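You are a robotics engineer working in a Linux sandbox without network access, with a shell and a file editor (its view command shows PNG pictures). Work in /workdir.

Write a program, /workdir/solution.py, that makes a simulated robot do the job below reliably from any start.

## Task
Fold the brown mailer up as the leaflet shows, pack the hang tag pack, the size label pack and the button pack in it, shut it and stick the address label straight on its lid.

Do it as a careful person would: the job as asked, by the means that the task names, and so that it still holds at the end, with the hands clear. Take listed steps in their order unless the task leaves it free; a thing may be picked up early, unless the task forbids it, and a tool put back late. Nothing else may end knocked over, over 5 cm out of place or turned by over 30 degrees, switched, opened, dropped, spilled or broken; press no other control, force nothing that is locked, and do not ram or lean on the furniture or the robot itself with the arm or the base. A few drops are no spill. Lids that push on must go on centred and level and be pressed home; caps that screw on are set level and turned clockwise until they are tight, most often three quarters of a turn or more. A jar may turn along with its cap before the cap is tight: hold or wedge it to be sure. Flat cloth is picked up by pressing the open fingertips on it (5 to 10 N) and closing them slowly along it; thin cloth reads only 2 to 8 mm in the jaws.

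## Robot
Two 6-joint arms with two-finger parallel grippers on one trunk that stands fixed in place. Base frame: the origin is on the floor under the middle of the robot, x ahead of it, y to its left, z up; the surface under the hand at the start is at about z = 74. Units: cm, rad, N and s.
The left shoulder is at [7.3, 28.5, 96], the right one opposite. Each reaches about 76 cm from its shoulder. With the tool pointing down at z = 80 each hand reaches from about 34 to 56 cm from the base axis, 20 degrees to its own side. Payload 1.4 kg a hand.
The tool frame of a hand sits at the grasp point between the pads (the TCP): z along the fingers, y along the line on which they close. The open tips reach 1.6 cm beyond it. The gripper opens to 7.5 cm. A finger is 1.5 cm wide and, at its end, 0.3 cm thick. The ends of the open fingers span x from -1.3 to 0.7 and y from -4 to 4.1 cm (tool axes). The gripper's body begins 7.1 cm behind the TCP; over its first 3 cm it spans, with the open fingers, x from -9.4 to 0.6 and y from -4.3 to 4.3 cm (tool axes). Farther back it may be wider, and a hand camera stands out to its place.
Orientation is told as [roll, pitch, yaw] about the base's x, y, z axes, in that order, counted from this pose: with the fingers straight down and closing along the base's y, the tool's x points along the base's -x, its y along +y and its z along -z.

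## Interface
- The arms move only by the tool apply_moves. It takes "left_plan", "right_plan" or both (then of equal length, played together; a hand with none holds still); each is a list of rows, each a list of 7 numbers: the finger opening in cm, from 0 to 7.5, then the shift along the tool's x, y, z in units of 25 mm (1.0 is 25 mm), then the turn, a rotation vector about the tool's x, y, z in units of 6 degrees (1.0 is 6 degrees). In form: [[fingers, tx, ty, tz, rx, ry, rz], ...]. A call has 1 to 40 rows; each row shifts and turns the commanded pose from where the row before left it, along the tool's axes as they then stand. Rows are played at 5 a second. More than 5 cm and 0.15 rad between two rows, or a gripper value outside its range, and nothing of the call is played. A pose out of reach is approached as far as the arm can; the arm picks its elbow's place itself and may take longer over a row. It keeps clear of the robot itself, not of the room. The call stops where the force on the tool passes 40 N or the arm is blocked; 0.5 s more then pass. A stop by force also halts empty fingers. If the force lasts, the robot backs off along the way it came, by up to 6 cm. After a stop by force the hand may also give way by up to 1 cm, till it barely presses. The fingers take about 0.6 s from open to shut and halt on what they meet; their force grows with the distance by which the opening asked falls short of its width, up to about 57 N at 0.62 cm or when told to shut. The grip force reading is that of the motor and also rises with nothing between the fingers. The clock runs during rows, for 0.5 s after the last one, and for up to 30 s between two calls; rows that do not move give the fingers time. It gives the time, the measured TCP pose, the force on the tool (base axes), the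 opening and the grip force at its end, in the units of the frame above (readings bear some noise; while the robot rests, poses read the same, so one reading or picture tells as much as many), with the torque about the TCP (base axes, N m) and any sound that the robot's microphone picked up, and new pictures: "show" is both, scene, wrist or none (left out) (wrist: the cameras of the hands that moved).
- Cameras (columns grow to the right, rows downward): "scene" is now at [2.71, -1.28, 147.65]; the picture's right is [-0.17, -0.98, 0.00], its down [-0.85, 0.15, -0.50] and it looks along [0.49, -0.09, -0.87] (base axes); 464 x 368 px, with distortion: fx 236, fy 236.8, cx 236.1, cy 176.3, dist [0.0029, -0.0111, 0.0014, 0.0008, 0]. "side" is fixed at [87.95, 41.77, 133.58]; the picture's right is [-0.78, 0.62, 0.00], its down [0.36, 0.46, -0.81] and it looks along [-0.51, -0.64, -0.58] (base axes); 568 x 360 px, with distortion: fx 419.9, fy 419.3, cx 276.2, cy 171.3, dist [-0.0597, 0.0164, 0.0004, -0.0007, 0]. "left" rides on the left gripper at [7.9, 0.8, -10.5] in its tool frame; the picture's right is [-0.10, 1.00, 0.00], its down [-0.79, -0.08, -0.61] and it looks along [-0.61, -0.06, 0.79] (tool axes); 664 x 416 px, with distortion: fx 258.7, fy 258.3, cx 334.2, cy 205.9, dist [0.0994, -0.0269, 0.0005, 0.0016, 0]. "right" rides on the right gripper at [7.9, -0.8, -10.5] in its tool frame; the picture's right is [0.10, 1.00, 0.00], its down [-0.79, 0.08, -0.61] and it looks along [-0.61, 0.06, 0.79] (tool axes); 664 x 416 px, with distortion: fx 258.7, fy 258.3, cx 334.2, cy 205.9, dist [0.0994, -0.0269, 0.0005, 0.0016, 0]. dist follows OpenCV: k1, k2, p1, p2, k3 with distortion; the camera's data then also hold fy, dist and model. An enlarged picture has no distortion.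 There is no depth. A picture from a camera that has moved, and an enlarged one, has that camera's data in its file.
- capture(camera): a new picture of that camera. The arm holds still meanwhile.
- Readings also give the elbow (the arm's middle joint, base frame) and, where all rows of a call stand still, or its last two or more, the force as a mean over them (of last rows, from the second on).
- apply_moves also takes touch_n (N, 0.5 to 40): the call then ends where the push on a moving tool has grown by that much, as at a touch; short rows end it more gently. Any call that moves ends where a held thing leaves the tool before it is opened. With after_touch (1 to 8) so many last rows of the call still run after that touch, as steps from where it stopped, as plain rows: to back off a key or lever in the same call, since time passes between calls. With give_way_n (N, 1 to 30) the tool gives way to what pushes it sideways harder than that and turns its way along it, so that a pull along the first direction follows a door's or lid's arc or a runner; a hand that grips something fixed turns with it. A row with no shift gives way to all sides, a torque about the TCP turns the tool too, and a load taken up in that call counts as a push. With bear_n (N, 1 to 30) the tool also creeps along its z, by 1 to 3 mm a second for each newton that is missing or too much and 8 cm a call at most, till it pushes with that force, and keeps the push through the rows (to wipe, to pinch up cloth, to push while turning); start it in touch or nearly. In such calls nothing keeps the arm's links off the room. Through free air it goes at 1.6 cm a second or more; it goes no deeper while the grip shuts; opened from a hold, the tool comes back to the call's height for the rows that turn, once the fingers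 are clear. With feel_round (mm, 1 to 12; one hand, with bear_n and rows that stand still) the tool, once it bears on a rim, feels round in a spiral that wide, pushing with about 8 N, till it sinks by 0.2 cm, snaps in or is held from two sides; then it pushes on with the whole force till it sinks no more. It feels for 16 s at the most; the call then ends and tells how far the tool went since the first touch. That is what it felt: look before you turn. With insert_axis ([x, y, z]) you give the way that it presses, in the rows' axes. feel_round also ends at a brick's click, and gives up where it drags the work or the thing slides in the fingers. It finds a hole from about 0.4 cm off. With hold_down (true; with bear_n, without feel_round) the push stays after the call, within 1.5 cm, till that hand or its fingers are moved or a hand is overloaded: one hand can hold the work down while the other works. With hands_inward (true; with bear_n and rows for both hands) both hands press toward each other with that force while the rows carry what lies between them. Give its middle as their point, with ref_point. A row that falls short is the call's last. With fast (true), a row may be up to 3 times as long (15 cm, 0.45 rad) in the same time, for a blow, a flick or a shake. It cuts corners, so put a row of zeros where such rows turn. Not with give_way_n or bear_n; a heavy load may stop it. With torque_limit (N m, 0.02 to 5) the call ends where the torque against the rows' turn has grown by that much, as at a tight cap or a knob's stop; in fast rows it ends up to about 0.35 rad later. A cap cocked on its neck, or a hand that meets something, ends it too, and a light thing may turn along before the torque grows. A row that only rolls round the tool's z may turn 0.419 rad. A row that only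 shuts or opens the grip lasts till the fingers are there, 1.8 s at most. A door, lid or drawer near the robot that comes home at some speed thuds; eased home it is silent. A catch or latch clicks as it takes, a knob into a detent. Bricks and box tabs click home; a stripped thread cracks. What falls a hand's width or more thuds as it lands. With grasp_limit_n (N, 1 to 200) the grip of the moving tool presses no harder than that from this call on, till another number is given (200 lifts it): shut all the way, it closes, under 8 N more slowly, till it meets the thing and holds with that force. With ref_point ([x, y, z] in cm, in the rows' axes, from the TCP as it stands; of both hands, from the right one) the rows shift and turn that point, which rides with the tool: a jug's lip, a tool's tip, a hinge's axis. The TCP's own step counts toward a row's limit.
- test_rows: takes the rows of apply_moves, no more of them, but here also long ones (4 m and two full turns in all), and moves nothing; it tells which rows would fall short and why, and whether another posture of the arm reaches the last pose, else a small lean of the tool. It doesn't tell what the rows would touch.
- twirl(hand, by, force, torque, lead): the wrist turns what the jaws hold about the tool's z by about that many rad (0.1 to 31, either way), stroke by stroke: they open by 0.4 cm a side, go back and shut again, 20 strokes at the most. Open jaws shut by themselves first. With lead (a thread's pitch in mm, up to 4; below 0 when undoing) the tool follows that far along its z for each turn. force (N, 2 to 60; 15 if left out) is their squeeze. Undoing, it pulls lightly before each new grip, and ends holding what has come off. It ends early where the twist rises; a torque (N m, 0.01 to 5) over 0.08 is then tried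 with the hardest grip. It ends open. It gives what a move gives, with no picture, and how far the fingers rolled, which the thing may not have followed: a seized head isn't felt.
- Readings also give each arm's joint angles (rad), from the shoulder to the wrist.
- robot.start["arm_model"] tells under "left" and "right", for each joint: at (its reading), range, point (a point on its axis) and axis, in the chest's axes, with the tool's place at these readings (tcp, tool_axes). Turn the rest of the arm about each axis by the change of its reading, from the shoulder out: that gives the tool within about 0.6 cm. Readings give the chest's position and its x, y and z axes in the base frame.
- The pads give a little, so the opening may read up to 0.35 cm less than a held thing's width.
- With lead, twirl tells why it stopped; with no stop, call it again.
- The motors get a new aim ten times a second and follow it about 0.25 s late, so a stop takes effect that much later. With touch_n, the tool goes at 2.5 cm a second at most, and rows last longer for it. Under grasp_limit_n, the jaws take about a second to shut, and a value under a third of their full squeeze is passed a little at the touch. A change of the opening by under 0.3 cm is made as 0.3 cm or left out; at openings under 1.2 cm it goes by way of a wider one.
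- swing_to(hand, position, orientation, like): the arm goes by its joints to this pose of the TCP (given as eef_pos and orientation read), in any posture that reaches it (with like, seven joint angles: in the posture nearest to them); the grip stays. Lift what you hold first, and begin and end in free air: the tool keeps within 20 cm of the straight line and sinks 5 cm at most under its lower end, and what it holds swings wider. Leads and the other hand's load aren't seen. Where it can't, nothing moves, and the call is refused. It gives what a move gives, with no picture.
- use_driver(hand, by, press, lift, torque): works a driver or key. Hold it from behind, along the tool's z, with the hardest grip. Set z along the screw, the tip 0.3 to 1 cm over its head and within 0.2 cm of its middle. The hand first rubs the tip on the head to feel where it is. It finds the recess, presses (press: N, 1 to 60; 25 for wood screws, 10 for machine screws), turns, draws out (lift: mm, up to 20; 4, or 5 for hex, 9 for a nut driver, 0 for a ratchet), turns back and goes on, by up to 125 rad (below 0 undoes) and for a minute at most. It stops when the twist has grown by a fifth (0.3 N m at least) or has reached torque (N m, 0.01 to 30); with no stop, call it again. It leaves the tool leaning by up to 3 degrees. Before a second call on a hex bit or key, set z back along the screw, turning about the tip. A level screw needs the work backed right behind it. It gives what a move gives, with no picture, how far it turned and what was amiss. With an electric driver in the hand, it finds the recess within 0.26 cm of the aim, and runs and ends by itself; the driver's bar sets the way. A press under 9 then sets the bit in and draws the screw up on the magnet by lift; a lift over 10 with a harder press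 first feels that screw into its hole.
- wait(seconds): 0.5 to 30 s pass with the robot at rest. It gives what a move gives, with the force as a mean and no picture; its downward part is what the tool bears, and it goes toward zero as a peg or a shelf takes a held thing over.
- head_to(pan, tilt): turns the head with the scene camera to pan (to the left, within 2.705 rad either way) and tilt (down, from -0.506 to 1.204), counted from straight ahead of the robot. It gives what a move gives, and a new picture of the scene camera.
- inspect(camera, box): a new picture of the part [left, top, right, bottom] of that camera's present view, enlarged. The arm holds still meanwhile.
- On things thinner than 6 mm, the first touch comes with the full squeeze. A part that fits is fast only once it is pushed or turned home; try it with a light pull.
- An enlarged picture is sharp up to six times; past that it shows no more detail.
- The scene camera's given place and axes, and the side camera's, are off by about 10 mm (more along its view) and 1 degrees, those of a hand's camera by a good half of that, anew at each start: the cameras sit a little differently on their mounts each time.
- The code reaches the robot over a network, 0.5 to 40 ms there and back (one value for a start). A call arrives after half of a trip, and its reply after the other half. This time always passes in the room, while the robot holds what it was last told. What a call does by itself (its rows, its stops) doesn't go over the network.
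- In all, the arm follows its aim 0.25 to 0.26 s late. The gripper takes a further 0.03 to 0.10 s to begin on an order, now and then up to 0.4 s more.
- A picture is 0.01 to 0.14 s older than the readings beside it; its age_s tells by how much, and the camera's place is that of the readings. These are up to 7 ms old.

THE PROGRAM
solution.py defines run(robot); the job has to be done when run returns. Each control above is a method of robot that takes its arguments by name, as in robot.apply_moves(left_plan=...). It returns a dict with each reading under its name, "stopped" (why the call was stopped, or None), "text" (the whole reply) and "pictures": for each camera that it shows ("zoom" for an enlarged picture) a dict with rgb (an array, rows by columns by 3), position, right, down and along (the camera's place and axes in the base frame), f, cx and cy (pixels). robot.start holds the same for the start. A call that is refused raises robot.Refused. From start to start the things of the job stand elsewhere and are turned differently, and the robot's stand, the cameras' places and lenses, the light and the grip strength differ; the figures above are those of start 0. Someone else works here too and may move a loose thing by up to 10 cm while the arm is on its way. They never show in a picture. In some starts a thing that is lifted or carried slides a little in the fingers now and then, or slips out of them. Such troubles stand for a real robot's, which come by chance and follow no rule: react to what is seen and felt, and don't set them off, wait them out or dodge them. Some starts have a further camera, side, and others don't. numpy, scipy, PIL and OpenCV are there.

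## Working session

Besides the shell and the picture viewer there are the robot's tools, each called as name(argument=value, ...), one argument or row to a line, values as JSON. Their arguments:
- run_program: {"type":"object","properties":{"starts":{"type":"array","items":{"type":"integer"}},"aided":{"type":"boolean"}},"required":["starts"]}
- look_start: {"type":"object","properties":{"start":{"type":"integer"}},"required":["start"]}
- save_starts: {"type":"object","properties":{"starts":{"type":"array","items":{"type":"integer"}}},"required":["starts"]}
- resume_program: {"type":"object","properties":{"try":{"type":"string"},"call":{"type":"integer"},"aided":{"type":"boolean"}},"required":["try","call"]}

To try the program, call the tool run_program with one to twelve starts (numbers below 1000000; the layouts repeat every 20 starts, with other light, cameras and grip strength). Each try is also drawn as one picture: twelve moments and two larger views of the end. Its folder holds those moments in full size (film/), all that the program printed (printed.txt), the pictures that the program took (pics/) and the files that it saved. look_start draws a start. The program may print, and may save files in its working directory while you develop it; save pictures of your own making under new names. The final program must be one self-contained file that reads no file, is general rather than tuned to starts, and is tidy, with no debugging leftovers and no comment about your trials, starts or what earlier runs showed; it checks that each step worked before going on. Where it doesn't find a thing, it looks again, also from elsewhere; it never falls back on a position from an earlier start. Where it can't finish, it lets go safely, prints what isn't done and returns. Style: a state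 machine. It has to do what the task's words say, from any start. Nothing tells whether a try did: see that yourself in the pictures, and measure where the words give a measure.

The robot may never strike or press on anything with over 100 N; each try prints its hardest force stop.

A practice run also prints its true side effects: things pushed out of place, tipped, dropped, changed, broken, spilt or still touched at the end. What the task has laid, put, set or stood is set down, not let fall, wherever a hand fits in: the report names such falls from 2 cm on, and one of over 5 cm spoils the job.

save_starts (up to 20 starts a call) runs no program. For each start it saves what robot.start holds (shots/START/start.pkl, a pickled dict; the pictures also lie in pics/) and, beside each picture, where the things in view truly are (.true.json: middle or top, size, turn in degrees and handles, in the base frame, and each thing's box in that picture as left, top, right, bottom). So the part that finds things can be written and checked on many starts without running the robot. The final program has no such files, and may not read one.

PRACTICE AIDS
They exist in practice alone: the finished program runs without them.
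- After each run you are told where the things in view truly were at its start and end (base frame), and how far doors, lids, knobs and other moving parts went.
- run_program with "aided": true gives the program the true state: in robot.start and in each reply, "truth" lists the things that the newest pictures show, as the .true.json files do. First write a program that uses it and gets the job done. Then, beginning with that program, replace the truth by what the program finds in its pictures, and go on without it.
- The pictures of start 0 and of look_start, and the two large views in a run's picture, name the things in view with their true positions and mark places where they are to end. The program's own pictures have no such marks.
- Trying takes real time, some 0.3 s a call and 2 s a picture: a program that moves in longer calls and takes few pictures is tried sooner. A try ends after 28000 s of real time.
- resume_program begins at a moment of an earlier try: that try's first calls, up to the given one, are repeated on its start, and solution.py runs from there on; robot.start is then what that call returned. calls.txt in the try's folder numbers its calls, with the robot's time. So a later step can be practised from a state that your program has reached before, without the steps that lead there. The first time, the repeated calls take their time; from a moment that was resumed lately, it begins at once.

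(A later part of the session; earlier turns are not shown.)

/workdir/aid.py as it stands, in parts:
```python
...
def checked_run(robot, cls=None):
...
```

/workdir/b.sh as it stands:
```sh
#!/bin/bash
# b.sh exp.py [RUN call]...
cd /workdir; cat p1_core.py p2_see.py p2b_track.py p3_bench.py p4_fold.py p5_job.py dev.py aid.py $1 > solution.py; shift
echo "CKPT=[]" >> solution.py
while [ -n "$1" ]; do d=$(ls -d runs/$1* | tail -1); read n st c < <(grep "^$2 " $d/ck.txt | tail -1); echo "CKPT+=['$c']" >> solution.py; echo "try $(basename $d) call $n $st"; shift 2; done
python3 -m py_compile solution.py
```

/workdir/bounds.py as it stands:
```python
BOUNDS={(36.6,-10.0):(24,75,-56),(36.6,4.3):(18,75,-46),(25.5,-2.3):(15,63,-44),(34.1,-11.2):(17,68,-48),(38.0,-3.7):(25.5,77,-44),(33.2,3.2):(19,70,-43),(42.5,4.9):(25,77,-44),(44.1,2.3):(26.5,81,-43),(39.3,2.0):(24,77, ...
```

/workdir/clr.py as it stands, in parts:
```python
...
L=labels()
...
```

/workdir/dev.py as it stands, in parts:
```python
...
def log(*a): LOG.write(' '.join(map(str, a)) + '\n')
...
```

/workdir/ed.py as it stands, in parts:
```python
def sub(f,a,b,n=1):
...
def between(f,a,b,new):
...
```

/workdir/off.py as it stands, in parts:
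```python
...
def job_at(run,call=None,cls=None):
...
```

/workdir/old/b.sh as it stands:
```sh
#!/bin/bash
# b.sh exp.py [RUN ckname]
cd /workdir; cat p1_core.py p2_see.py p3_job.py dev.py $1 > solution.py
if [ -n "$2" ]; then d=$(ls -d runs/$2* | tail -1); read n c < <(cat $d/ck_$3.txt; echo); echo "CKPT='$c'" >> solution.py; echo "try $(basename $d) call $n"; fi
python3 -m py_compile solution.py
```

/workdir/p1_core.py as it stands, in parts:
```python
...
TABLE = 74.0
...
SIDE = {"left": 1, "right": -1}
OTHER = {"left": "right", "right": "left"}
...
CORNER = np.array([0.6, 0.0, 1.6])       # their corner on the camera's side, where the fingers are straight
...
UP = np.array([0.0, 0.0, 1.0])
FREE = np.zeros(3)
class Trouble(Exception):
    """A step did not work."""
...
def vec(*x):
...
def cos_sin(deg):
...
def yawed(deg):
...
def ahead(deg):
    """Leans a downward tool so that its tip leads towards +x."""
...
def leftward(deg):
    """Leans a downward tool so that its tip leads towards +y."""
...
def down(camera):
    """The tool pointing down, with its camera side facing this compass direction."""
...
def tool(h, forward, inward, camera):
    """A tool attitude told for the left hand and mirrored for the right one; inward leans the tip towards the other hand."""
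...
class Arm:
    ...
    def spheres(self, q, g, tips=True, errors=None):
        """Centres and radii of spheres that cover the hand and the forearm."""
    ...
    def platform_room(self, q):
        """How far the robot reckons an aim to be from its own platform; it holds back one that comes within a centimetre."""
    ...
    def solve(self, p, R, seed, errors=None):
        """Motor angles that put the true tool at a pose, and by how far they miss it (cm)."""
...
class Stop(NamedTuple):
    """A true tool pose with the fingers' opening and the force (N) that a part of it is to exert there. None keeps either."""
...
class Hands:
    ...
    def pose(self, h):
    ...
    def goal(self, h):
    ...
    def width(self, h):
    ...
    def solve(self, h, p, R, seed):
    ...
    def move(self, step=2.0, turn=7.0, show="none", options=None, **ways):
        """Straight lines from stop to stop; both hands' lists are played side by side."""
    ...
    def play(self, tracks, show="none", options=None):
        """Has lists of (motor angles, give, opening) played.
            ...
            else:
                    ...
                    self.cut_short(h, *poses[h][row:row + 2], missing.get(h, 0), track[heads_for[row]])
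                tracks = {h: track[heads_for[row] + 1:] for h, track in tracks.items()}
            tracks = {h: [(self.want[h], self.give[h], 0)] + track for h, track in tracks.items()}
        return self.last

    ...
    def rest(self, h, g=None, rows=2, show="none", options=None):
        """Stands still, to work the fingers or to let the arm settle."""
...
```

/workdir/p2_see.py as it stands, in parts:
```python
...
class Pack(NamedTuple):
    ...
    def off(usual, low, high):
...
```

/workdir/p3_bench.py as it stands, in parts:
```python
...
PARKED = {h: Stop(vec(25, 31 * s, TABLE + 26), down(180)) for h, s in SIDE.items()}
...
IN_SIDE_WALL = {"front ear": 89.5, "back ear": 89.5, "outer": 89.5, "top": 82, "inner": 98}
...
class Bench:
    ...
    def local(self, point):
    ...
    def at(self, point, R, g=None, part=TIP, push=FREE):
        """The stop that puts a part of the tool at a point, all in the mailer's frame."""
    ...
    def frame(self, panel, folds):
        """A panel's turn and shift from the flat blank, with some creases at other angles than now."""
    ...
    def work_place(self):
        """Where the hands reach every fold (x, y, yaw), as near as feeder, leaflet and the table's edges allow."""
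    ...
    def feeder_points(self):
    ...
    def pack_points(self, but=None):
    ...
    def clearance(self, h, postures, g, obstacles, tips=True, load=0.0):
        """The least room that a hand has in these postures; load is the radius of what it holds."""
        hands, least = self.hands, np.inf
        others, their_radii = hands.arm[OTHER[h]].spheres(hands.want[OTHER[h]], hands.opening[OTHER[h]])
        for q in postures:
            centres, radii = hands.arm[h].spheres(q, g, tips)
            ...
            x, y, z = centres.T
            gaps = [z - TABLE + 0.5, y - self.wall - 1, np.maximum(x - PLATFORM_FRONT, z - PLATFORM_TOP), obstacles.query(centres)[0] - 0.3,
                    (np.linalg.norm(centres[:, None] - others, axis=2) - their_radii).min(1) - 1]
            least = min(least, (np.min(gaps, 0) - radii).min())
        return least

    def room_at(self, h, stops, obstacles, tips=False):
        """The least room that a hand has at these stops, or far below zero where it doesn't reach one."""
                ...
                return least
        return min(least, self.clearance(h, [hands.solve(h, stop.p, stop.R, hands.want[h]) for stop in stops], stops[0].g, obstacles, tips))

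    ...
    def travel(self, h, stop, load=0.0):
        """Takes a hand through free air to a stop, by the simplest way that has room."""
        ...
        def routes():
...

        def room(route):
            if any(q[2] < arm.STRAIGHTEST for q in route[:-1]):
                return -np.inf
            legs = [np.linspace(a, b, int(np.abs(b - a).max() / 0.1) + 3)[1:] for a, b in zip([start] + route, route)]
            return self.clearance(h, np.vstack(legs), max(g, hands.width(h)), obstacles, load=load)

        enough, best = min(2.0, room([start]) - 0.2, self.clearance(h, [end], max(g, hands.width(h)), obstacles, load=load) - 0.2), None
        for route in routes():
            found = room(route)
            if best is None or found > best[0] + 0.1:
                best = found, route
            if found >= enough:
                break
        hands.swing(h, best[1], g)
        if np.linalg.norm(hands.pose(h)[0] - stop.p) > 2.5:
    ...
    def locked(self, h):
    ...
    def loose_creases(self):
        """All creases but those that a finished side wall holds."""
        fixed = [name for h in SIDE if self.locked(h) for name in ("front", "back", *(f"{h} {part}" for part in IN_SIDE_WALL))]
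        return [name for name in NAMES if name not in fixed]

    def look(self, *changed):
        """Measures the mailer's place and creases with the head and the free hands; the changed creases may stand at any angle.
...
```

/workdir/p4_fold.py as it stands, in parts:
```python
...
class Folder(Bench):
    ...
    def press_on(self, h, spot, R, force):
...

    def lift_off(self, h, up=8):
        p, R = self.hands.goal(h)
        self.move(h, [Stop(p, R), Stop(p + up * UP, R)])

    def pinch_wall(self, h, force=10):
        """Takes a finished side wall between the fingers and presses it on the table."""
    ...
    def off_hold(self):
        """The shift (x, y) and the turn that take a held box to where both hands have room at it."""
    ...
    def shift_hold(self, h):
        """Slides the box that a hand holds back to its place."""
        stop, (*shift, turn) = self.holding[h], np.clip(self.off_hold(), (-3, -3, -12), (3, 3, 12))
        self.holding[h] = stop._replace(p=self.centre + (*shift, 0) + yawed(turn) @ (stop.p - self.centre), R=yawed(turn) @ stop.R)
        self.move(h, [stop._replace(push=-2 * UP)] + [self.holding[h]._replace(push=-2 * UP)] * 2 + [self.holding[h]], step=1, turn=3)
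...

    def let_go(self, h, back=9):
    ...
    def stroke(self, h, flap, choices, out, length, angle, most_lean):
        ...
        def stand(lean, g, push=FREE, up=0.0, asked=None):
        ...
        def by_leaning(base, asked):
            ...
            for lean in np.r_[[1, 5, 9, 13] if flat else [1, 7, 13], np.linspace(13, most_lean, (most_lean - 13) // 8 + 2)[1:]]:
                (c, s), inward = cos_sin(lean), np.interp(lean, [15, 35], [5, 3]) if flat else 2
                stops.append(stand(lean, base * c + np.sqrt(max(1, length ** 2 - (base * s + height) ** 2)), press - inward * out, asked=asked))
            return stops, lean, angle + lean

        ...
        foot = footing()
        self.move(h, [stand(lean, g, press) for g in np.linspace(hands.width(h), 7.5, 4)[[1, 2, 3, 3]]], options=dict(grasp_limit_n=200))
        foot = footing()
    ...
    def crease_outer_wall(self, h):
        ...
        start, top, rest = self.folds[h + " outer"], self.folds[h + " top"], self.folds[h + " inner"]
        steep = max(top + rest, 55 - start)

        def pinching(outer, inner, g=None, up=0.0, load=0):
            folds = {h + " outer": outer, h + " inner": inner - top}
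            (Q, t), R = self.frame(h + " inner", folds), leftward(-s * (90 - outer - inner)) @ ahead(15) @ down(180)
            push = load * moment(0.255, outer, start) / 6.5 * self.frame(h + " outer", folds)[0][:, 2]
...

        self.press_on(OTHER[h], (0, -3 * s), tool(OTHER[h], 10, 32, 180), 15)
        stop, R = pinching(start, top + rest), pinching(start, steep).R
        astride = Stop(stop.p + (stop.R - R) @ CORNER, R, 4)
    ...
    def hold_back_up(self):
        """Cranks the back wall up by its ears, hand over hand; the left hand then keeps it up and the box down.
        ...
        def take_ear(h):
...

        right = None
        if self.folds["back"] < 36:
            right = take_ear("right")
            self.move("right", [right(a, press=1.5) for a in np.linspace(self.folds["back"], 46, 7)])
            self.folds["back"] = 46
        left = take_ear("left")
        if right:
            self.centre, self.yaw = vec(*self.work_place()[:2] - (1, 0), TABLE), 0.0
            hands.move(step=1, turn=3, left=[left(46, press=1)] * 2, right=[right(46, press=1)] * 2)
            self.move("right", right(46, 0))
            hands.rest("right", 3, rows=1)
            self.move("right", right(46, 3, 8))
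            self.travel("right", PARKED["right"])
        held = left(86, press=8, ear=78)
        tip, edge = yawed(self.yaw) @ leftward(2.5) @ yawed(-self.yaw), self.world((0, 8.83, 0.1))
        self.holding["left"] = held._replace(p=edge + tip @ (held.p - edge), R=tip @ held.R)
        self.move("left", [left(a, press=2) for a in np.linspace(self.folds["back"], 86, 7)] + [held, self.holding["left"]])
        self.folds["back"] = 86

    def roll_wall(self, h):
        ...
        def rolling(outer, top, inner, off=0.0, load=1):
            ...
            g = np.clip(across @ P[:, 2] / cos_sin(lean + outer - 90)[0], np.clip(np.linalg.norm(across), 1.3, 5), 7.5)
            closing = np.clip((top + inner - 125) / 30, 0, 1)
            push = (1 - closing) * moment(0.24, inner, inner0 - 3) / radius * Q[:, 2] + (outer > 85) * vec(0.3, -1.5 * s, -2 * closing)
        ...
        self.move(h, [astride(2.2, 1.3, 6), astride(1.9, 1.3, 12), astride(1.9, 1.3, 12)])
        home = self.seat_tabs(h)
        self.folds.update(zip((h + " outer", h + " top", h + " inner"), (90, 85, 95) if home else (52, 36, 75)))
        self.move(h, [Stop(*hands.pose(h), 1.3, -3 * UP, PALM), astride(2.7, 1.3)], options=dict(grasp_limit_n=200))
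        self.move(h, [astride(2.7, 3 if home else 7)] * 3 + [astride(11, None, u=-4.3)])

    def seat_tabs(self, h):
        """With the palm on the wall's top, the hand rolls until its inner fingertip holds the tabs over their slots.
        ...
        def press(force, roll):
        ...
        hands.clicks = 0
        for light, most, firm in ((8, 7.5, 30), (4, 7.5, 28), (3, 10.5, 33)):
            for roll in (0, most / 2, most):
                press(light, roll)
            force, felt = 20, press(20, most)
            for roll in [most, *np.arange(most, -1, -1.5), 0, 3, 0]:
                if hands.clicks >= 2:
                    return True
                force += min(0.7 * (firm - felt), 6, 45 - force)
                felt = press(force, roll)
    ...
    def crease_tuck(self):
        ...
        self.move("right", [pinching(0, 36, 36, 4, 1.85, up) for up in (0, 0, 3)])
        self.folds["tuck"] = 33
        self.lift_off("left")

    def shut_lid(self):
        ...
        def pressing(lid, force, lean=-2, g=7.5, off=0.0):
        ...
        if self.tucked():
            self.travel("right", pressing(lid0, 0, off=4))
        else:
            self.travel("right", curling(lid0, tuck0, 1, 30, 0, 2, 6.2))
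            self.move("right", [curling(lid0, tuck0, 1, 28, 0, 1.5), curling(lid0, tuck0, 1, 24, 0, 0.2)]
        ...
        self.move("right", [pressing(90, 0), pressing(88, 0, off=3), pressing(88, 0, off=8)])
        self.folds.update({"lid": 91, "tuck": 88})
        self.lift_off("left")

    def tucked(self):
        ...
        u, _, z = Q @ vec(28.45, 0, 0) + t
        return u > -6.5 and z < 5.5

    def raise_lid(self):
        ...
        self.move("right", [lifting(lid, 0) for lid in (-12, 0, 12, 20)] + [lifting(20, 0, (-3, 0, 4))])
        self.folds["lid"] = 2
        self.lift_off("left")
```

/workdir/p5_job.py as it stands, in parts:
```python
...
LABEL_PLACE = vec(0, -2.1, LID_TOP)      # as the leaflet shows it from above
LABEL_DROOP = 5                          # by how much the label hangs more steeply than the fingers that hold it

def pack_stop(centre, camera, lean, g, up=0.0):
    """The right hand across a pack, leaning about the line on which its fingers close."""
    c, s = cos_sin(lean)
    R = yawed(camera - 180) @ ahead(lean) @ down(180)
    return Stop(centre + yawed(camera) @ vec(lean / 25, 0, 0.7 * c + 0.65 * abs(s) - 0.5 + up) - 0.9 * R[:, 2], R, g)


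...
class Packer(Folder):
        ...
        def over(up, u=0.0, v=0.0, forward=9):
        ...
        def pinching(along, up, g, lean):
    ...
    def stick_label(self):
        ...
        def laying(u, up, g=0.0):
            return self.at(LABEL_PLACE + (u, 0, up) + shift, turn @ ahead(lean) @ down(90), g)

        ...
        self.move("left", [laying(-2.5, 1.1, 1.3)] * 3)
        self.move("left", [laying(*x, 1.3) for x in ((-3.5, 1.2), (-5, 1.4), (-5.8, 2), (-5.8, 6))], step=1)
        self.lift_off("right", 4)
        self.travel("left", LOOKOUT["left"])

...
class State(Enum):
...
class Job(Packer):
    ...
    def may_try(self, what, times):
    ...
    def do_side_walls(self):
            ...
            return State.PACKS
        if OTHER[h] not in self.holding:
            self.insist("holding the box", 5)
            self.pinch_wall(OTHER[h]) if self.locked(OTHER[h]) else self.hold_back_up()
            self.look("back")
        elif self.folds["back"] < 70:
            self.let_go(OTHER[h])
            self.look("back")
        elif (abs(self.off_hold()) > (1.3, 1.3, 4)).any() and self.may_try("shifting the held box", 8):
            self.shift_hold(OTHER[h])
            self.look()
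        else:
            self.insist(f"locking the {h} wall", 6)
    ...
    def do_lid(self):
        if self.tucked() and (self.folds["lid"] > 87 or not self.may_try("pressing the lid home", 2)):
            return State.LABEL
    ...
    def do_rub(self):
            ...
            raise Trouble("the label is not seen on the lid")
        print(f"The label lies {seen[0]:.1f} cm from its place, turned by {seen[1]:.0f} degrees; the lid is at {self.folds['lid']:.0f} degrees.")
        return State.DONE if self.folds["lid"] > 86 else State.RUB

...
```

```bash
cd /workdir && cat ed.py && cp p1_core.py p3_bench.py p4_fold.py p5_job.py old/ && cat > e1.py <<'E'
from ed import *
def rep(f,a,b,n=1):
    s=open(f).read(); assert s.count(a)==n,(f,a,s.count(a)); open(f,'w').write(s.replace(a,b))
# 1 flat stroke: less press once the flap is well up
rep('p4_fold.py','''                (c, s), inward = cos_sin(lean), np.interp(lean, [15, 35], [5, 3]) if flat else 2
                stops.append(stand(lean, base * c + np.sqrt(max(1, length ** 2 - (base * s + height) ** 2)), press - inward * out, asked=asked))''',
'''                c, s = cos_sin(lean)
                inward, downward = (np.interp(lean, [17, 40], x) for x in ([5, 2.5], [18, 12])) if flat else (2, 13)
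                span = base * c + np.sqrt(max(1, length ** 2 - (base * s + height) ** 2))
                stops.append(stand(lean, span, -downward * UP - inward * out, asked=asked))''')
rep('p4_fold.py','''[stand(lean, g, press) for g in np.linspace''','''[stand(lean, g, -12 * UP) for g in np.linspace''')
# 2 roll: the outer finger stays close until the wall is half up
rep('p4_fold.py','''            closing = np.clip((top + inner - 125) / 30, 0, 1)''','''            g = min(g, np.interp(outer - outer0, [0, 30], [1.6, 7.5]))
            closing = np.clip((top + inner - 125) / 30, 0, 1)''')
rep('p4_fold.py','''        home = self.seat_tabs(h)
''','''        try:
            home = self.seat_tabs(h)
        except Trouble:
            home = hands.clicks >= 2
            self.move(OTHER[h], self.holding[OTHER[h]])
''')
rep('p4_fold.py','''        for light, most, firm in ((8, 7.5, 30), (4, 7.5, 28), (3, 10.5, 33)):
            for roll in (0, most / 2, most):
                press(light, roll)
            force, felt = 20, press(20, most)
            for roll in [most, *np.arange(most, -1, -1.5), 0, 3, 0]:
                if hands.clicks >= 2:
                    return True
                force += min(0.7 * (firm - felt), 6, 45 - force)''','''        for light, most, firm, least in ((4, 7.5, 27, 6), (4, 7.5, 29, 0), (8, 7.5, 30, 0), (3, 10.5, 31, 0)):
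            for roll in (0, most / 2, most):
                press(light, roll)
            force, felt = 20, press(20, most)
            for roll in [most, *np.arange(most, least - 1, -1.5), least]:
                if hands.clicks >= 2:
                    return True
                force += min(0.7 * (firm - felt), 6, firm + 1 - force)''')
# 3 outer wall: lean chosen by room
rep('p4_fold.py','''leftward(-s * (90 - outer - inner)) @ ahead(15) @ down(180)''','''leftward(-s * (90 - outer - inner)) @ ahead(forward) @ down(180)''')
rep('p4_fold.py','''        self.press_on(OTHER[h], (0, -3 * s), tool(OTHER[h], 10, 32, 180), 15)
''','''        things = cKDTree(np.vstack([self.feeder_points(), self.pack_points()]))
        for forward in (15, 21, 27, 33):
            if self.room_at(h, [pinching(start, steep, 4)], things) > 0.3:
                break
        self.press_on(OTHER[h], (0, -3 * s), tool(OTHER[h], 10, 32, 180), 15)
''')
# 4 lifting off outwards
rep('p4_fold.py','''    def lift_off(self, h, up=8):
        p, R = self.hands.goal(h)
        self.move(h, [Stop(p, R), Stop(p + up * UP, R)])''','''    def lift_off(self, h, up=8, out=0):
        p, R = self.hands.goal(h)
        self.move(h, [Stop(p + shift, R) for shift in (FREE, 1.5 * UP, vec(0, SIDE[h] * out, up))])''')
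rep('p4_fold.py','''        self.folds["tuck"] = 33
        self.lift_off("left")''','''        self.folds["tuck"] = 33
        self.lift_off("left", 4, 4)''')
rep('p4_fold.py','''        self.folds.update({"lid": 91, "tuck": 88})
        self.lift_off("left")''','''        self.folds.update({"lid": 91, "tuck": 88})
        self.lift_off("left", 4, 4)''')
rep('p4_fold.py','''        self.folds["lid"] = 2
        self.lift_off("left")''','''        self.folds["lid"] = 2
        self.lift_off("left", 4, 4)''')
rep('p5_job.py','''((-3.5, 1.2), (-5, 1.4), (-5.8, 2), (-5.8, 6))], step=1)
        self.lift_off("right", 4)
''','''((-3.5, 1.2), (-5, 1.4), (-5.8, 2))], step=1)
        self.lift_off("right", 5, 6)
        self.lift_off("left", 4, 3)
''')
rep('p5_job.py','''            return self.at(LABEL_PLACE + (u, 0, up) + shift,''','''            return self.at(LABEL_PLACE + (u - LABEL_SLIP, 0, up) + shift,''')
rep('p5_job.py','''LABEL_DROOP = 5 ''','''LABEL_SLIP = 0.4                         # by how much the label draws out of the fingers as it is peeled
LABEL_DROOP = 5 ''')
# 5 lid
rep('p4_fold.py','''            self.travel("right", pressing(lid0, 0, off=4))
''','''            self.travel("right", pressing(lid0, 0, off=4))
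            self.move("right", [pressing(lid, 0) for lid in np.arange(lid0 - 12, lid0 + 8, 3).clip(None, 92)])
''')
rep('p4_fold.py','''        return u > -6.5 and z < 5.5''','''        return u > -6.5 and z < 5.5 or self.folds["lid"] > 80 and self.folds["tuck"] > 75

    def lid_gap(self):
        """By how many degrees the lid rises towards the front."""
        return 180 - self.folds["back"] - self.folds["lid"]''')
rep('p5_job.py','''(self.folds["lid"] > 87 or not self.may_try("pressing the lid home", 2))''','''(self.lid_gap() < 1 or not self.may_try("pressing the lid home", 1 if self.lid_gap() < 6 else 4))''')
rep('p5_job.py','''        print(f"The label lies {seen[0]:.1f} cm from its place, turned by {seen[1]:.0f} degrees; the lid is at {self.folds['lid']:.0f} degrees.")
        return State.DONE if self.folds["lid"] > 86 else State.RUB''','''        if self.lid_gap() > 6:
            raise Trouble("the lid is not quite shut")
        print(f"The mailer is shut; the label lies {seen[0]:.1f} cm from its place, turned by {abs(seen[1]):.0f} degrees.")
        return State.DONE''')
# 7 held back for good
rep('p1_core.py','''                tracks = {h: track[heads_for[row] + 1:] for h, track in tracks.items()}
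''','''                if max(missing.values()) > 2.5:
                    raise Trouble(f"the {max(missing, key=missing.get)} hand is held back")
                tracks = {h: track[heads_for[row] + 1:] for h, track in tracks.items()}
''')
# 8 holding the back wall
rep('p4_fold.py','''        """Slides the box that a hand holds back to its place."""
        stop, (*shift, turn) = self.holding[h], np.clip(self.off_hold(), (-3, -3, -12), (3, 3, 12))
''','''        """Slides the box that a hand holds back to its place; by an ear it cannot be turned."""
        most = vec(3, 3, 12 * self.locked(h))
        stop, (*shift, turn) = self.holding[h], np.clip(self.off_hold(), -most, most)
''')
rep('p4_fold.py','''        right = None
        if self.folds["back"] < 36:
            right = take_ear("right")
            self.move("right", [right(a, press=1.5) for a in np.linspace(self.folds["back"], 46, 7)])
            self.folds["back"] = 46
        left = take_ear("left")
        if right:
            self.centre, self.yaw = vec(*self.work_place()[:2] - (1, 0), TABLE), 0.0
            hands.move(step=1, turn=3, left=[left(46, press=1)] * 2, right=[right(46, press=1)] * 2)
            self.move("right", right(46, 0))
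            hands.rest("right", 3, rows=1)
            self.move("right", right(46, 3, 8))
            self.travel("right", PARKED["right"])
''','''        right = take_ear("right")
        self.move("right", [right(a, press=1.5) for a in np.linspace(self.folds["back"], 46, 7)])
        self.folds["back"] = 46
        left = take_ear("left")
        self.centre, self.yaw = vec(*self.work_place()[:2] - (1, 0), TABLE), 0.0
        hands.move(step=1, turn=3, left=[left(46, press=1)] * 2, right=[right(46, press=1)] * 2)
        self.move("right", right(46, 0))
        hands.rest("right", 3, rows=1)
        self.move("right", right(46, 3, 8))
        self.travel("right", PARKED["right"])
''')
rep('p4_fold.py','''np.linspace(self.folds["back"], 86, 7)] + [held, self.holding["left"]])
        self.folds["back"] = 86
''','''np.linspace(46, 86, 7)] + [held, self.holding["left"]])
        self.folds["back"] = 86

    def let_back_down(self):
        """Lowers the held back wall to where it rests before letting go, since springing back it would tip the mailer over."""
        (p, R), (Q0, t0) = self.hands.pose("left"), self.frame("back", {})
        frames = [self.frame("back", {"back": a}) for a in np.linspace(self.folds["back"], 40, 8)]
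        self.move("left", [self.at(Q @ Q0.T @ (self.local(p) - t0) + t, Q @ Q0.T @ yawed(-self.yaw) @ R, 0, FREE, -2 * UP) for Q, t in frames])
        self.folds["back"] = 43
        self.let_go("left")
''')
rep('p5_job.py','''        if OTHER[h] not in self.holding:
            self.insist("holding the box", 5)
            self.pinch_wall(OTHER[h]) if self.locked(OTHER[h]) else self.hold_back_up()
            self.look("back")
        elif self.folds["back"] < 70:
            self.let_go(OTHER[h])
            self.look("back")
        elif (abs(self.off_hold()) > (1.3, 1.3, 4)).any() and self.may_try("shifting the held box", 8):
            self.shift_hold(OTHER[h])
            self.look()
''','''        holder, off = OTHER[h], abs(self.off_hold())
        if holder not in self.holding:
            self.insist("holding the box", 7)
            self.pinch_wall(holder) if self.locked(holder) else self.hold_back_up()
            self.look("back")
        elif not self.locked(holder) and (self.folds["back"] < 70 or off[2] > 4.5 and self.may_try("taking the ears anew", 3)):
            self.let_back_down()
            self.look(*self.loose_creases())
        elif (off[:2].max() > 1.3 or self.locked(holder) and off[2] > 4) and self.may_try("shifting the held box", 8):
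            self.shift_hold(holder)
            self.look()
''')
rep('p3_bench.py','''        """All creases but those that a finished side wall holds."""
        fixed = [name for h in SIDE if self.locked(h) for name in ("front", "back", *(f"{h} {part}" for part in IN_SIDE_WALL))]
''','''        """All creases but those that a finished side wall holds, or that a holding hand hides."""
        fixed = [f"{h} {part}" for h in SIDE if self.locked(h) or h in self.holding for part in IN_SIDE_WALL]
        fixed += ["front", "back"] * any(map(self.locked, SIDE))
''')
# travel: room by kind
rep('p3_bench.py','''        """The least room that a hand has in these postures; load is the radius of what it holds."""
        hands, least = self.hands, np.inf
        others, their_radii = hands.arm[OTHER[h]].spheres(hands.want[OTHER[h]], hands.opening[OTHER[h]])
''','''        """A hand's least room in these postures from table, wall, platform, things, feeder and other arm; load is the radius of what it holds."""
        hands, least, feeder = self.hands, np.inf, cKDTree(self.feeder_points())
        others, their_radii = hands.arm[OTHER[h]].spheres(hands.want[OTHER[h]], hands.opening[OTHER[h]])
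''')
rep('p3_bench.py','''obstacles.query(centres)[0] - 0.3,
                    (np.linalg.norm(centres[:, None] - others, axis=2) - their_radii).min(1) - 1]
            least = min(least, (np.min(gaps, 0) - radii).min())''','''obstacles.query(centres)[0] - 0.3,
                    feeder.query(centres)[0] - 0.3, (np.linalg.norm(centres[:, None] - others, axis=2) - their_radii).min(1) - 1]
            least = np.minimum(least, (gaps - radii).min(1).clip(None, 50))''')
rep('p3_bench.py','''        return min(least, self.clearance(h, [hands.solve(h, stop.p, stop.R, hands.want[h]) for stop in stops], stops[0].g, obstacles, tips))''',
'''        return min(least, *self.clearance(h, [hands.solve(h, stop.p, stop.R, hands.want[h]) for stop in stops], stops[0].g, obstacles, tips))''')
rep('p3_bench.py','''        def room(route):
            if any(q[2] < arm.STRAIGHTEST for q in route[:-1]):
                return -np.inf
            legs = [np.linspace(a, b, int(np.abs(b - a).max() / 0.1) + 3)[1:] for a, b in zip([start] + route, route)]
            return self.clearance(h, np.vstack(legs), max(g, hands.width(h)), obstacles, load=load)

        enough, best = min(2.0, room([start]) - 0.2, self.clearance(h, [end], max(g, hands.width(h)), obstacles, load=load) - 0.2), None
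        for route in routes():
            found = room(route)
            if best is None or found > best[0] + 0.1:
                best = found, route
            if found >= enough:
                break
''','''        def room(postures):
            return self.clearance(h, postures, max(g, hands.width(h)), obstacles, load=load)

        def room_to_spare(route):
            if any(q[2] < arm.STRAIGHTEST for q in route[:-1]):
                return -np.inf
            legs = [np.linspace(a, b, int(np.abs(b - a).max() / 0.1) + 3)[1:] for a, b in zip([start] + route, route)]
            return (room(np.vstack(legs)) - enough).min()

        enough, best = np.minimum(2.0, room([start, end]) - 0.2), None
        for route in routes():
            found = room_to_spare(route)
            if best is None or found > best[0] + 0.1:
                best = found, route
            if found >= 0:
                break
''')
E
python3 e1.py && grep -n "clearance(" p*.py dry.py | cut -c1-120; cat dry.py | head -60
```

```text
def sub(f,a,b,n=1):
    s=open(f).read(); assert s.count(a)>=1,(f,a); open(f,'w').write(s.replace(a,b) if n==0 else s.replace(a,b,n))
def between(f,a,b,new):
    s=open(f).read(); i=s.index(a); j=s.index(b,i) if b else len(s); open(f,'w').write(s[:i]+new+s[j:])
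p3_bench.py:92:    def clearance(self, h, postures, g, obstacles, tips=True, load=0.0):
p3_bench.py:112:        return min(least, *self.clearance(h, [hands.solve(h, stop.p, stop.R, hands.want[h]) for stop in 
p3_bench.py:140:            return self.clearance(h, postures, max(g, hands.width(h)), obstacles, load=load)
dry.py:48:            c=s.clearance(h,np.vstack(legs),g,s.obstacles()); c0=s.clearance(h,[st],g,s.obstacles()); c1=s.cle
from off import *
from bounds import BOUNDS
import traceback
class Fake:
    class Refused(Exception): pass
    def __init__(s,n): s.start=start(n); s.n=0; s.rows=0; s.held=None
    def reply(s):
        H=s.job.hands; r=dict(s.start); r.update(text='click click',stopped=None)
        for h in SIDE:
            p,R=H.arm[h].chain(H.want[h])[:2]
            r[h+'_eef_pos']=p; r[h+'_orientation']=Rotation.from_matrix(R@down(180).T).as_euler('xyz'); r[h+'_joint angles']=np.insert(H.want[h],2,0); r[h+'_grip_width']=max(H.opening[h],s.held or 0)
        s.n+=1; return r
    def apply_moves(s,**k): s.rows+=len(k.get('left_plan') or k['right_plan']); return s.reply()
    def swing_to(s,**k): return s.reply()
class Dry(Job):
    def __init__(s,n):
        r=Fake(n%20); r.job=s; Job.__init__(s,r); T={}; seed=n; n%=20
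        for f in glob.glob(f'shots/{n}/pics/*.true.json'): T.update({t['name']:t for t in json.load(open(f))['things']})
        t=T['brown mailer']; s.centre=vec(*t['centre'][:2],74); s.yaw=t['yaw']+90
        s.packs={k:(vec(*T[k]['centre']),T[k]['yaw']) for k in PACKS}; s.label=vec(*T['address label']['centre']),T['address label']['yaw']+90
        f,l,w=BOUNDS[tuple(t['centre'][:2])]; s.table_front,s.wall,s.leaflet=f,w,np.linspace((l,-25,0),(l,25,0),40); s.state=State.PLACE; s.notes=[]
        if seed>=20:
            rg=np.random.default_rng(seed); s.packs={}
            for k in PACKS:
                while True:
                    c=vec(rg.uniform(max(22,f+5),min(l-4,70)),rg.uniform(w+6.5,-13),74.8); y=rg.uniform(-180,180)
                    if blank_gap(vec(*s.centre[:2],s.yaw),block(c,y,PACKS[k].size,1.5))>1.5 and all(np.linalg.norm(c-o[0])>10.5 for o in s.packs.values()): break
                s.packs[k]=c,y
            s.first=dict(s.packs)
        sol=s.hands.solve
        def solve(h,p,R,seed):
            q,miss=s.hands.arm[h].solve(p,R,seed)
            if miss>0.15: s.note(f'miss {h} {miss:.1f}',1)
            return sol(h,p,R,seed)
        s.hands.solve=solve
        play=s.hands.play
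        def pl(tracks,*a):
            for h,t in tracks.items():
                pr=min(s.hands.arm[h].platform_room(a_[0]+a_[1]) for a_ in t)
                if pr<2: s.note(f'PLAT {h} {pr:.1f}',1)
                j=max(np.abs(b[0]-a_[0]).max() for a_,b in zip(t,t[1:]))
                if j>0.6 and sys._getframe(1).f_code.co_name=='move': s.note(f'jump {h} {j:.1f}',1)
            return play(tracks,*a)
        s.hands.play=pl
        sw=s.hands.swing
        def swing(h,route,g):
            st=s.hands.want[h]; legs=[np.linspace(a,b,12)[1:] for a,b in zip([st]+route,route)]
            c=s.clearance(h,np.vstack(legs),g,s.obstacles()); c0=s.clearance(h,[st],g,s.obstacles()); c1=s.clearance(h,route[-1:],g,s.obstacles())
            if c<0.3: s.note(f'tight {h} {c:.1f} (start {c0:.1f} end {c1:.1f})',1)
            return sw(h,route,g)
        s.hands.swing=swing
    def note(s,t,k=0):
        names=[f.name for f in traceback.extract_stack() if f.filename[:2] in('p4','p5') and f.name not in('run',)]
        t='/'.join(names[1:3] or names)+' '+t
        if not s.notes or s.notes[-1][:len(t)-4]!=t[:-4]: s.notes.append(t)
    def look(s,*c):
        for h in SIDE: s.travel(h,LOOKOUT[h])
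    def find_packs(s,n): s.park()
    def find_label(s): s.park()
    def hand_view(s,h): pass
```

```bash
cd /workdir && sed -i 's/c=s.clearance(h,np.vstack(legs),g,s.obstacles()); c0=s.clearance(h,\[st\],g,s.obstacles()); c1=s.clearance(h,route\[-1:\],g,s.obstacles())/c=s.clearance(h,np.vstack(legs),g,s.obstacles()).min(); c0=s.clearance(h,[st],g,s.obstacles()).min(); c1=s.clearance(h,route[-1:],g,s.obstacles()).min()/' dry.py && (time python3 dry.py 3 2 > v/d1.txt 2>&1 &  python3 dry.py 0 18 > v/d2.txt 2>&1; wait); cat v/d1.txt v/d2.txt | cut -c1-1500
```

```text
== 3 DONE [39.5 -4.5 74. ] calls 441 rows 2422 cpu 9
     set_front PLAT right 1.7; do_packs shift hang True [ 54. -39.]; take_label PLAT left 0.6; stick_label PLAT left 1.0; stick_label/lift_off PLAT left 1.7
== 2 DONE [39.5 -4.5 74. ] calls 415 rows 2311 cpu 8
     raise_front/stroke PLAT right 1.8; fold_front_ear PLAT right 1.6; fold_front_ear PLAT left 1.6; pack/take_pack tight right 0.1 (start 5.8 end 1.9); pack/take_pack PLAT right 1.9; pack PLAT right 1.9; take_label PLAT left 1.5; stick_label PLAT left 1.0; stick_label/lift_off PLAT left 1.7
== 0 DONE [39.5 -4.5 74. ] calls 429 rows 2373 cpu 7
     set_front PLAT right 1.7; stick_label PLAT left 1.0; stick_label/lift_off PLAT left 1.7
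== 18 DONE [39.5 -4.5 74. ] calls 455 rows 2487 cpu 8
     moved_to_place/<genexpr> shift size True [ 28. -34.]; set_front PLAT right 1.7; do_packs shift butt True [ 54. -34.]; stick_label PLAT left 1.0; stick_label/lift_off PLAT left 1.7
real	0m17.514s
user	0m17.305s
sys	0m0.052s
```

```bash
cd /workdir && cat > t.py <<'E'
from clr import *
def trial(run,call,f,a,lab,centre=None):
    s=job_at(run,call); s.label=lab; tree=cKDTree(s.feeder_points()); play=s.hands.play; out=[]; lee=[]
    def spy(tracks,*aa,**k):
        for h,t in tracks.items():
            for q,gv,g in t[1:]:
                c,r=s.hands.arm[h].spheres(q,g); out.append((tree.query(c)[0]-r).min()); lee.append(s.hands.arm[h].platform_room(q+gv))
        return play(tracks,*aa,**k)
    s.hands.play=spy; s.seat_tabs=lambda h:True
    getattr(s,f)(*a); return round(float(min(out)),1),round(float(min(lee)),1)
for call,f in ((451,'crease_outer_wall'),(545,'roll_wall')):
    print(f,[(k,*trial('128_start144',call,f,['left'],L[k])) for k in (1,2,3,4,5,9,13,19)])
s=job_at('128_start143',451); print(trial('128_start143',451,'roll_wall',['left'],s.label))
n=[int(l.split()[1]) for l in open('runs/128_start143/log.txt') if 'crease_outer_wall left' in l][0]; print(trial('128_start143',n,'crease_outer_wall',['left'],s.label))
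E
python3 t.py
```

```text
crease_outer_wall [(1, 0.5, 8.0), (2, -0.2, 6.4), (3, -0.6, 3.7), (4, 2.0, 8.0), (5, -0.2, 6.4), (9, 0.2, 8.0), (13, -0.2, 8.0), (19, -0.5, 8.0)]
roll_wall [(1, 4.3, 2.9), (2, 3.4, 2.9), (3, 1.2, 2.9), (4, 3.6, 2.9), (5, 4.2, 2.9), (9, 4.9, 2.9), (13, 4.4, 2.9), (19, 4.2, 2.9)]
(0.9, 1.9)
(-0.1, 2.7)
```

```bash
cd /workdir && cat > e1.py <<'E'
from ed import *
between('p4_fold.py','''        things = cKDTree(np.vstack([self.feeder_points(), self.pack_points()]))''','''        self.move(h, [astride, pinching(start, steep, 3)''','''        things = cKDTree(np.vstack([self.feeder_points(), self.pack_points()]))
        for forward in (15, 21, 27, 33):
            stop, R = pinching(start, top + rest), pinching(start, steep).R
            above, astride = (Stop(stop.p + (stop.R - R) @ CORNER - back * R[:, 2], R, 4) for back in (5, 0))
            if self.room_at(h, [above, astride], things) > 0.3:
                break
        self.press_on(OTHER[h], (0, -3 * s), tool(OTHER[h], 10, 32, 180), 15)
        self.travel(h, above)
''')
E
python3 e1.py && sed -n '/def crease_outer_wall/,/def hold_back_up/p' p4_fold.py | sed -n 12,26p && python3 t.py
```

```text
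        things = cKDTree(np.vstack([self.feeder_points(), self.pack_points()]))
        for forward in (15, 21, 27, 33):
            stop, R = pinching(start, top + rest), pinching(start, steep).R
            above, astride = (Stop(stop.p + (stop.R - R) @ CORNER - back * R[:, 2], R, 4) for back in (5, 0))
            if self.room_at(h, [above, astride], things) > 0.3:
                break
        self.press_on(OTHER[h], (0, -3 * s), tool(OTHER[h], 10, 32, 180), 15)
        self.travel(h, above)
        self.move(h, [astride, pinching(start, steep, 3), pinching(start, steep, 0)])
        hands.rest(h, 0)
        self.move(h, [pinching(a, np.interp(a, [40, 90], [steep, 25]), load=1) for a in [*np.arange(start + 10, 90, 10), 90, 90]])
        self.move(h, [pinching(*x) for x in ((75, 28), (60, 32), (46, 36))])
        hands.rest(h, 3, rows=1)
        self.move(h, pinching(46, 36, 3, 7))
crease_outer_wall [(1, 0.9, 6.4), (2, 0.9, 3.7), (3, -0.6, 3.7), (4, 2.0, 8.0), (5, 1.4, 3.7), (9, 1.0, 6.4), (13, 0.7, 6.4), (19, 1.2, 5.0)]
roll_wall [(1, 4.3, 2.9), (2, 3.4, 2.9), (3, 1.2, 2.9), (4, 3.6, 2.9), (5, 4.2, 2.9), (9, 4.9, 2.9), (13, 4.4, 2.9), (19, 4.2, 2.9)]
(0.9, 1.9)
(1.6, 0.1)
```

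```bash
cd /workdir && cat > e1.py <<'E'
from ed import *
between('p4_fold.py','''        things = cKDTree(np.vstack([self.feeder_points(), self.pack_points()]))''','''        self.press_on(OTHER[h], (0, -3 * s)''','''        def approach():
            stop, R = pinching(start, top + rest), pinching(start, steep).R
            return [Stop(stop.p + (stop.R - R) @ CORNER - back * R[:, 2], R, 4) for back in (5, 0)]

        things, rooms = cKDTree(np.vstack([self.feeder_points(), self.pack_points()])), {}
        for steep, forward in product((max(top + rest, 55 - start), max(top + rest, 63 - start)), (15, 21, 27, 33)):
            rooms[steep, forward] = min(0.4, self.room_at(h, approach() + [pinching(90, 25, load=1), pinching(46, 36, 3, 7)], things))
        steep, forward = max(rooms, key=rooms.get)
        above, astride = approach()
''')
sub('p4_fold.py','''        steep = max(top + rest, 55 - start)
''','')
E
python3 e1.py && sed -n '/def crease_outer_wall/,/def hold_back_up/p' p4_fold.py | sed -n 1,24p && python3 t.py
```

```text
    def crease_outer_wall(self, h):
        """Pinches the raised inner wall and takes the outer wall up by it."""
        hands, s = self.hands, SIDE[h]
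        start, top, rest = self.folds[h + " outer"], self.folds[h + " top"], self.folds[h + " inner"]

        def pinching(outer, inner, g=None, up=0.0, load=0):
            folds = {h + " outer": outer, h + " inner": inner - top}
            (Q, t), R = self.frame(h + " inner", folds), leftward(-s * (90 - outer - inner)) @ ahead(forward) @ down(180)
            push = load * moment(0.255, outer, start) / 6.5 * self.frame(h + " outer", folds)[0][:, 2]
            return self.at(Q @ vec(0, 19.4 * s, CARD / 2) + t - up * R[:, 2], R, g, CORNER, push)

        def approach():
            stop, R = pinching(start, top + rest), pinching(start, steep).R
            return [Stop(stop.p + (stop.R - R) @ CORNER - back * R[:, 2], R, 4) for back in (5, 0)]

        things, rooms = cKDTree(np.vstack([self.feeder_points(), self.pack_points()])), {}
        for steep, forward in product((max(top + rest, 55 - start), max(top + rest, 63 - start)), (15, 21, 27, 33)):
            rooms[steep, forward] = min(0.4, self.room_at(h, approach() + [pinching(90, 25, load=1), pinching(46, 36, 3, 7)], things))
        steep, forward = max(rooms, key=rooms.get)
        above, astride = approach()
        self.press_on(OTHER[h], (0, -3 * s), tool(OTHER[h], 10, 32, 180), 15)
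        self.travel(h, above)
        self.move(h, [astride, pinching(start, steep, 3), pinching(start, steep, 0)])
        hands.rest(h, 0)
crease_outer_wall [(1, 0.9, 6.4), (2, 0.9, 3.7), (3, -0.9, 6.4), (4, 2.0, 8.0), (5, 1.4, 3.7), (9, 1.0, 6.4), (13, 0.7, 6.4), (19, 1.2, 5.0)]
roll_wall [(1, 4.3, 2.9), (2, 3.4, 2.9), (3, 1.2, 2.9), (4, 3.6, 2.9), (5, 4.2, 2.9), (9, 4.9, 2.9), (13, 4.4, 2.9), (19, 4.2, 2.9)]
(0.9, 1.9)
(1.1, 2.9)
```

```bash
cd /workdir
cat > x.py <<'E'
TESTROWS = 0
class X(Checked):
    def do_packs(s): return State.DONE
def run(robot): checked_run(robot, X)
E
cut -d' ' -f1,2 runs/128_start158/ck.txt | tr '\n' ' ' | cut -c300-600; ./b.sh x.py 128_start158 509
```

```text
 FRONT_WALL 318 FRONT_WALL 331 FRONT_WALL 344 FRONT_WALL 357 FRONT_WALL 369 FRONT_WALL 387 FRONT_WALL 387 FRONT_EARS 407 FRONT_EARS 426 FRONT_EARS 426 OUTER_WALLS 446 OUTER_WALLS 466 OUTER_WALLS 466 SIDE_WALLS 487 SIDE_WALLS 509 SIDE_WALLS 513 SIDE_WALLS 517 SIDE_WALLS 521 SIDE_WALLS 525 SIDE_WALLS 5
try 128_start158 call 509 SIDE_WALLS
```

resume_program(
  try="128_start158",
  call=509,
  aided=true,
)

```text
start 158: the program ran to its end; ended at 953 s after 132 calls; force stops 1, the hardest at 42 N; side effects: none; picture: runs/129_start158/film.png
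truly, at the start (base frame, cm): brown mailer middle [33.7, 3.9, 74.1], turned -97.0 degrees; hang tag pack middle [46.3, -34.6, 74.8], turned 18.0 degrees; brown mailer inside top [34.1, 3.8, 74.3], turned -97.0 degrees; size label pack middle [53.3, -19.7, 74.8], turned -31.0 degrees; button pack middle [35.5, -38.2, 74.8], turned -109.0 degrees; address label middle [50.9, 26.5, 81.5], turned -91.0 degrees; brown mailer front wall middle [25.0, 4.9, 74.1], turned to 0.0 degrees (shut 90.0, open 0.0); brown mailer left front ear middle [26.4, 15.8, 74.1], turned to -0.0 degrees (shut 90.0, open 0.0); brown mailer right front ear middle [23.7, -6.0, 74.1], turned to -0.0 degrees (shut 90.0, open 0.0); brown mailer left outer wall middle [35.1, 15.8, 74.1], turned to -0.0 degrees (shut 90.0, open 0.0); brown mailer right inner wall middle [31.3, -14.9, 74.1], turned to 0.0 degrees (shut 90.0, open 0.0); brown mailer right outer wall middle [32.2, -8.0, 74.1], turned to -0.0 degrees (shut 90.0, open 0.0); brown mailer back wall middle [42.4, 2.8, 74.1], turned to -0.0 degrees (shut 90.0, open 0.0); brown mailer right wall top middle [31.7, -11.5, 74.1], turned to 0.0 degrees (shut 90.0, open 0.0); brown mailer left wall top middle [35.6, 19.2, 74.1], turned to 0.0 degrees (shut 90.0, open 0.0); brown mailer left back ear middle [43.6, 13.7, 74.1], turned to 0.0 degrees (shut 90.0, open 0.0)
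truly, at the end (base frame, cm): brown mailer middle [40.5, -4.7, 74.1], turned -89.0 degrees; hang tag pack middle [46.3, -34.6, 74.8], turned 18.0 degrees; brown mailer inside top [40.9, -4.7, 74.3], turned -89.0 degrees; size label pack middle [28.0, -35.1, 74.8], turned 8.0 degrees; button pack middle [35.5, -38.2, 74.8], turned -109.0 degrees; address label middle [50.9, 26.5, 81.5], turned -91.0 degrees; brown mailer right lid wing middle [46.6, -14.7, 86.0], turned to 0.4 degrees (shut 90.0, open 0.0); brown mailer left lid wing middle [46.4, 5.4, 86.0], turned to -0.3 degrees (shut 90.0, open 0.0); brown mailer right wall top middle [40.6, -13.2, 80.5], turned to 79.2 degrees (shut 90.0, open 0.0); brown mailer left wall top middle [40.4, 3.8, 80.5], turned to 77.7 degrees (shut 90.0, open 0.0); brown mailer right front ear middle [37.4, -13.2, 77.2], turned to 89.5 degrees (shut 90.0, open 0.0); brown mailer left front ear middle [37.2, 3.8, 77.2], turned to 89.5 degrees (shut 90.0, open 0.0); brown mailer right outer wall middle [40.6, -13.5, 77.3], turned to 89.6 degrees (shut 90.0, open 0.0); brown mailer left outer wall middle [40.4, 4.2, 77.3], turned to 89.7 degrees (shut 90.0, open 0.0); brown mailer right inner wall middle [40.6, -12.8, 77.5], turned to 100.1 degrees (shut 90.0, open 0.0); brown mailer left inner wall middle [40.4, 3.5, 77.5], turned to 101.5 degrees (shut 90.0, open 0.0)
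truly, parts that move: brown mailer front wall turns from 90 (shut) to 0 (open) degrees: 0 at the start, 0 to 144.9 on the way, 88.9 at the end; brown mailer left front ear turns from 90 (shut) to 0 (open) degrees: -0 at the start, -22.7 to 90.1 on the way, 89.5 at the end; brown mailer right front ear turns from 90 (shut) to 0 (open) degrees: -0 at the start, -22.7 to 101.7 on the way, 89.5 at the end; brown mailer left outer wall turns from 90 (shut) to 0 (open) degrees: -0 at the start, -0.2 to 90.4 on the way, 89.7 at the end; brown mailer right inner wall turns from 90 (shut) to 0 (open) degrees: 0 at the start, -0.2 to 127.1 on the way, 100.1 at the end; brown mailer right outer wall turns from 90 (shut) to 0 (open) degrees: -0 at the start, -0.1 to 90.8 on the way, 89.6 at the end; brown mailer back wall turns from 90 (shut) to 0 (open) degrees: -0 at the start, -0.1 to 88.8 on the way, 88.8 at the end; brown mailer right wall top turns from 90 (shut) to 0 (open) degrees: 0 at the start, -0.7 to 82.1 on the way, 79.2 at the end
```

```bash
cd /workdir && cut -c1-230 runs/129_start158/log.txt
```

```text
RESUME 509 761.3 761.3
  LOOK 519 t=772 [37.9 -3.4] -13  | pred base=0 front=82 back=43 lid=5 | front=81 back=43 lfe=84 lbe=84 lo=40 li=33 lw=-2 rfe=84 rbe=86 ro=51 rt=30 ri=71 | share 0.89 WRONG ri=78/71 rt=23/30
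- 519 hold_back_up
  LOOK 540 t=813 [39.8 -4.2] -2  | pred back=86 | front=80 back=86 lfe=84 lbe=80 lo=36 li=32 rfe=87 rbe=86 ro=52 rt=23 ri=78 | share 0.72
- 540 roll_wall right
   SHORT 555 play<move right hand row 2 (row 2: the arm would meet the other arm; short by 1.6 cm and 0.052 rad) of 6
   seat right None calls 9 4/5 4/5 4/3 20/15 26/20 28/21 28/25 28/26
   SHORT 557 play<move right hand row 1 (row 1: the arm would meet the other arm; short by 2.8 cm and 0.087 rad) of 7
PRINT While locking the side walls: the right hand is held back
- 557 recover
   SHORT 558 play<move right hand row 1 (row 1: the arm would meet the other arm; short by 3.2 cm and 0.087 rad) of 3
PRINT While freeing the right hand: the right hand is held back
  LOOK 564 t=842 [40.  -4.3] -1  | pred base=0 front=81 back=86 lid=-0 | front=80 back=86 tuck=7 lfe=84 lbe=79 lo=31 li=32 rfe=85 rbe=84 ro=40 rt=9 ri=72 rw=4 | share 0.71 WRONG lo=37/31
- 564 roll_wall right
   STOP 569 stopped in row 8 (right hand): the held thing left the tool; the commanded pose is now the measured one
   STOP 571 stopped in row 3 (right hand): the held thing left the tool; the commanded pose is now the measured one
   SOUND 591 heard: click, click
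   seat right True calls 19 4/3 4/3 4/3 20/20 25/26 26/26 26/28 26/28 4/10 4/5 4/5 20/21 26/26 28/26 30/30 29/29 29/28 29/28 30/29
  LOOK 598 t=895 [40.6 -4.2] -0  | pred ro=90 rt=85 ri=95 | front=88 back=87 tuck=5 lfe=84 lbe=79 lo=30 li=32 rfe=90 rbe=90 ro=90 rt=82 ri=98 rw=4 | share 0.75
- 601 pinch_wall right
  LOOK 611 t=911 [40.6 -4.2] 1  | pred back=86 | front=88 back=87 tuck=3 lfe=84 lbe=80 lo=31 li=32 rfe=90 rbe=90 ro=90 rt=81 ri=100 | share 0.77
- 611 roll_wall left
   STOP 616 stopped in row 8 (left hand): the held thing left the tool; the commanded pose is now the measured one
   STOP 618 stopped in row 3 (left hand): the held thing left the tool; the commanded pose is now the measured one
   SOUND 625 heard: click, click
   seat left True calls 6 4/6 4/3 4/3 20/21 24/26 25/26
  LOOK 632 t=942 [40.7 -4.3] 0  | pred lo=90 lt=85 li=95 | front=89 back=89 lfe=90 lbe=90 lo=90 lt=82 li=102 lw=2 rfe=90 rbe=90 ro=90 rt=81 ri=100 | share 0.77
  LOOK 641 t=953 [40.8 -4.2] 0  | pred  | front=89 back=88 lfe=90 lbe=90 lo=90 lt=78 li=102 rfe=90 rbe=90 ro=90 rt=79 ri=100 | share 0.93
label in box frame [10.94 31.01  7.5 ] -2.0 0
END DONE 641 953.0
```

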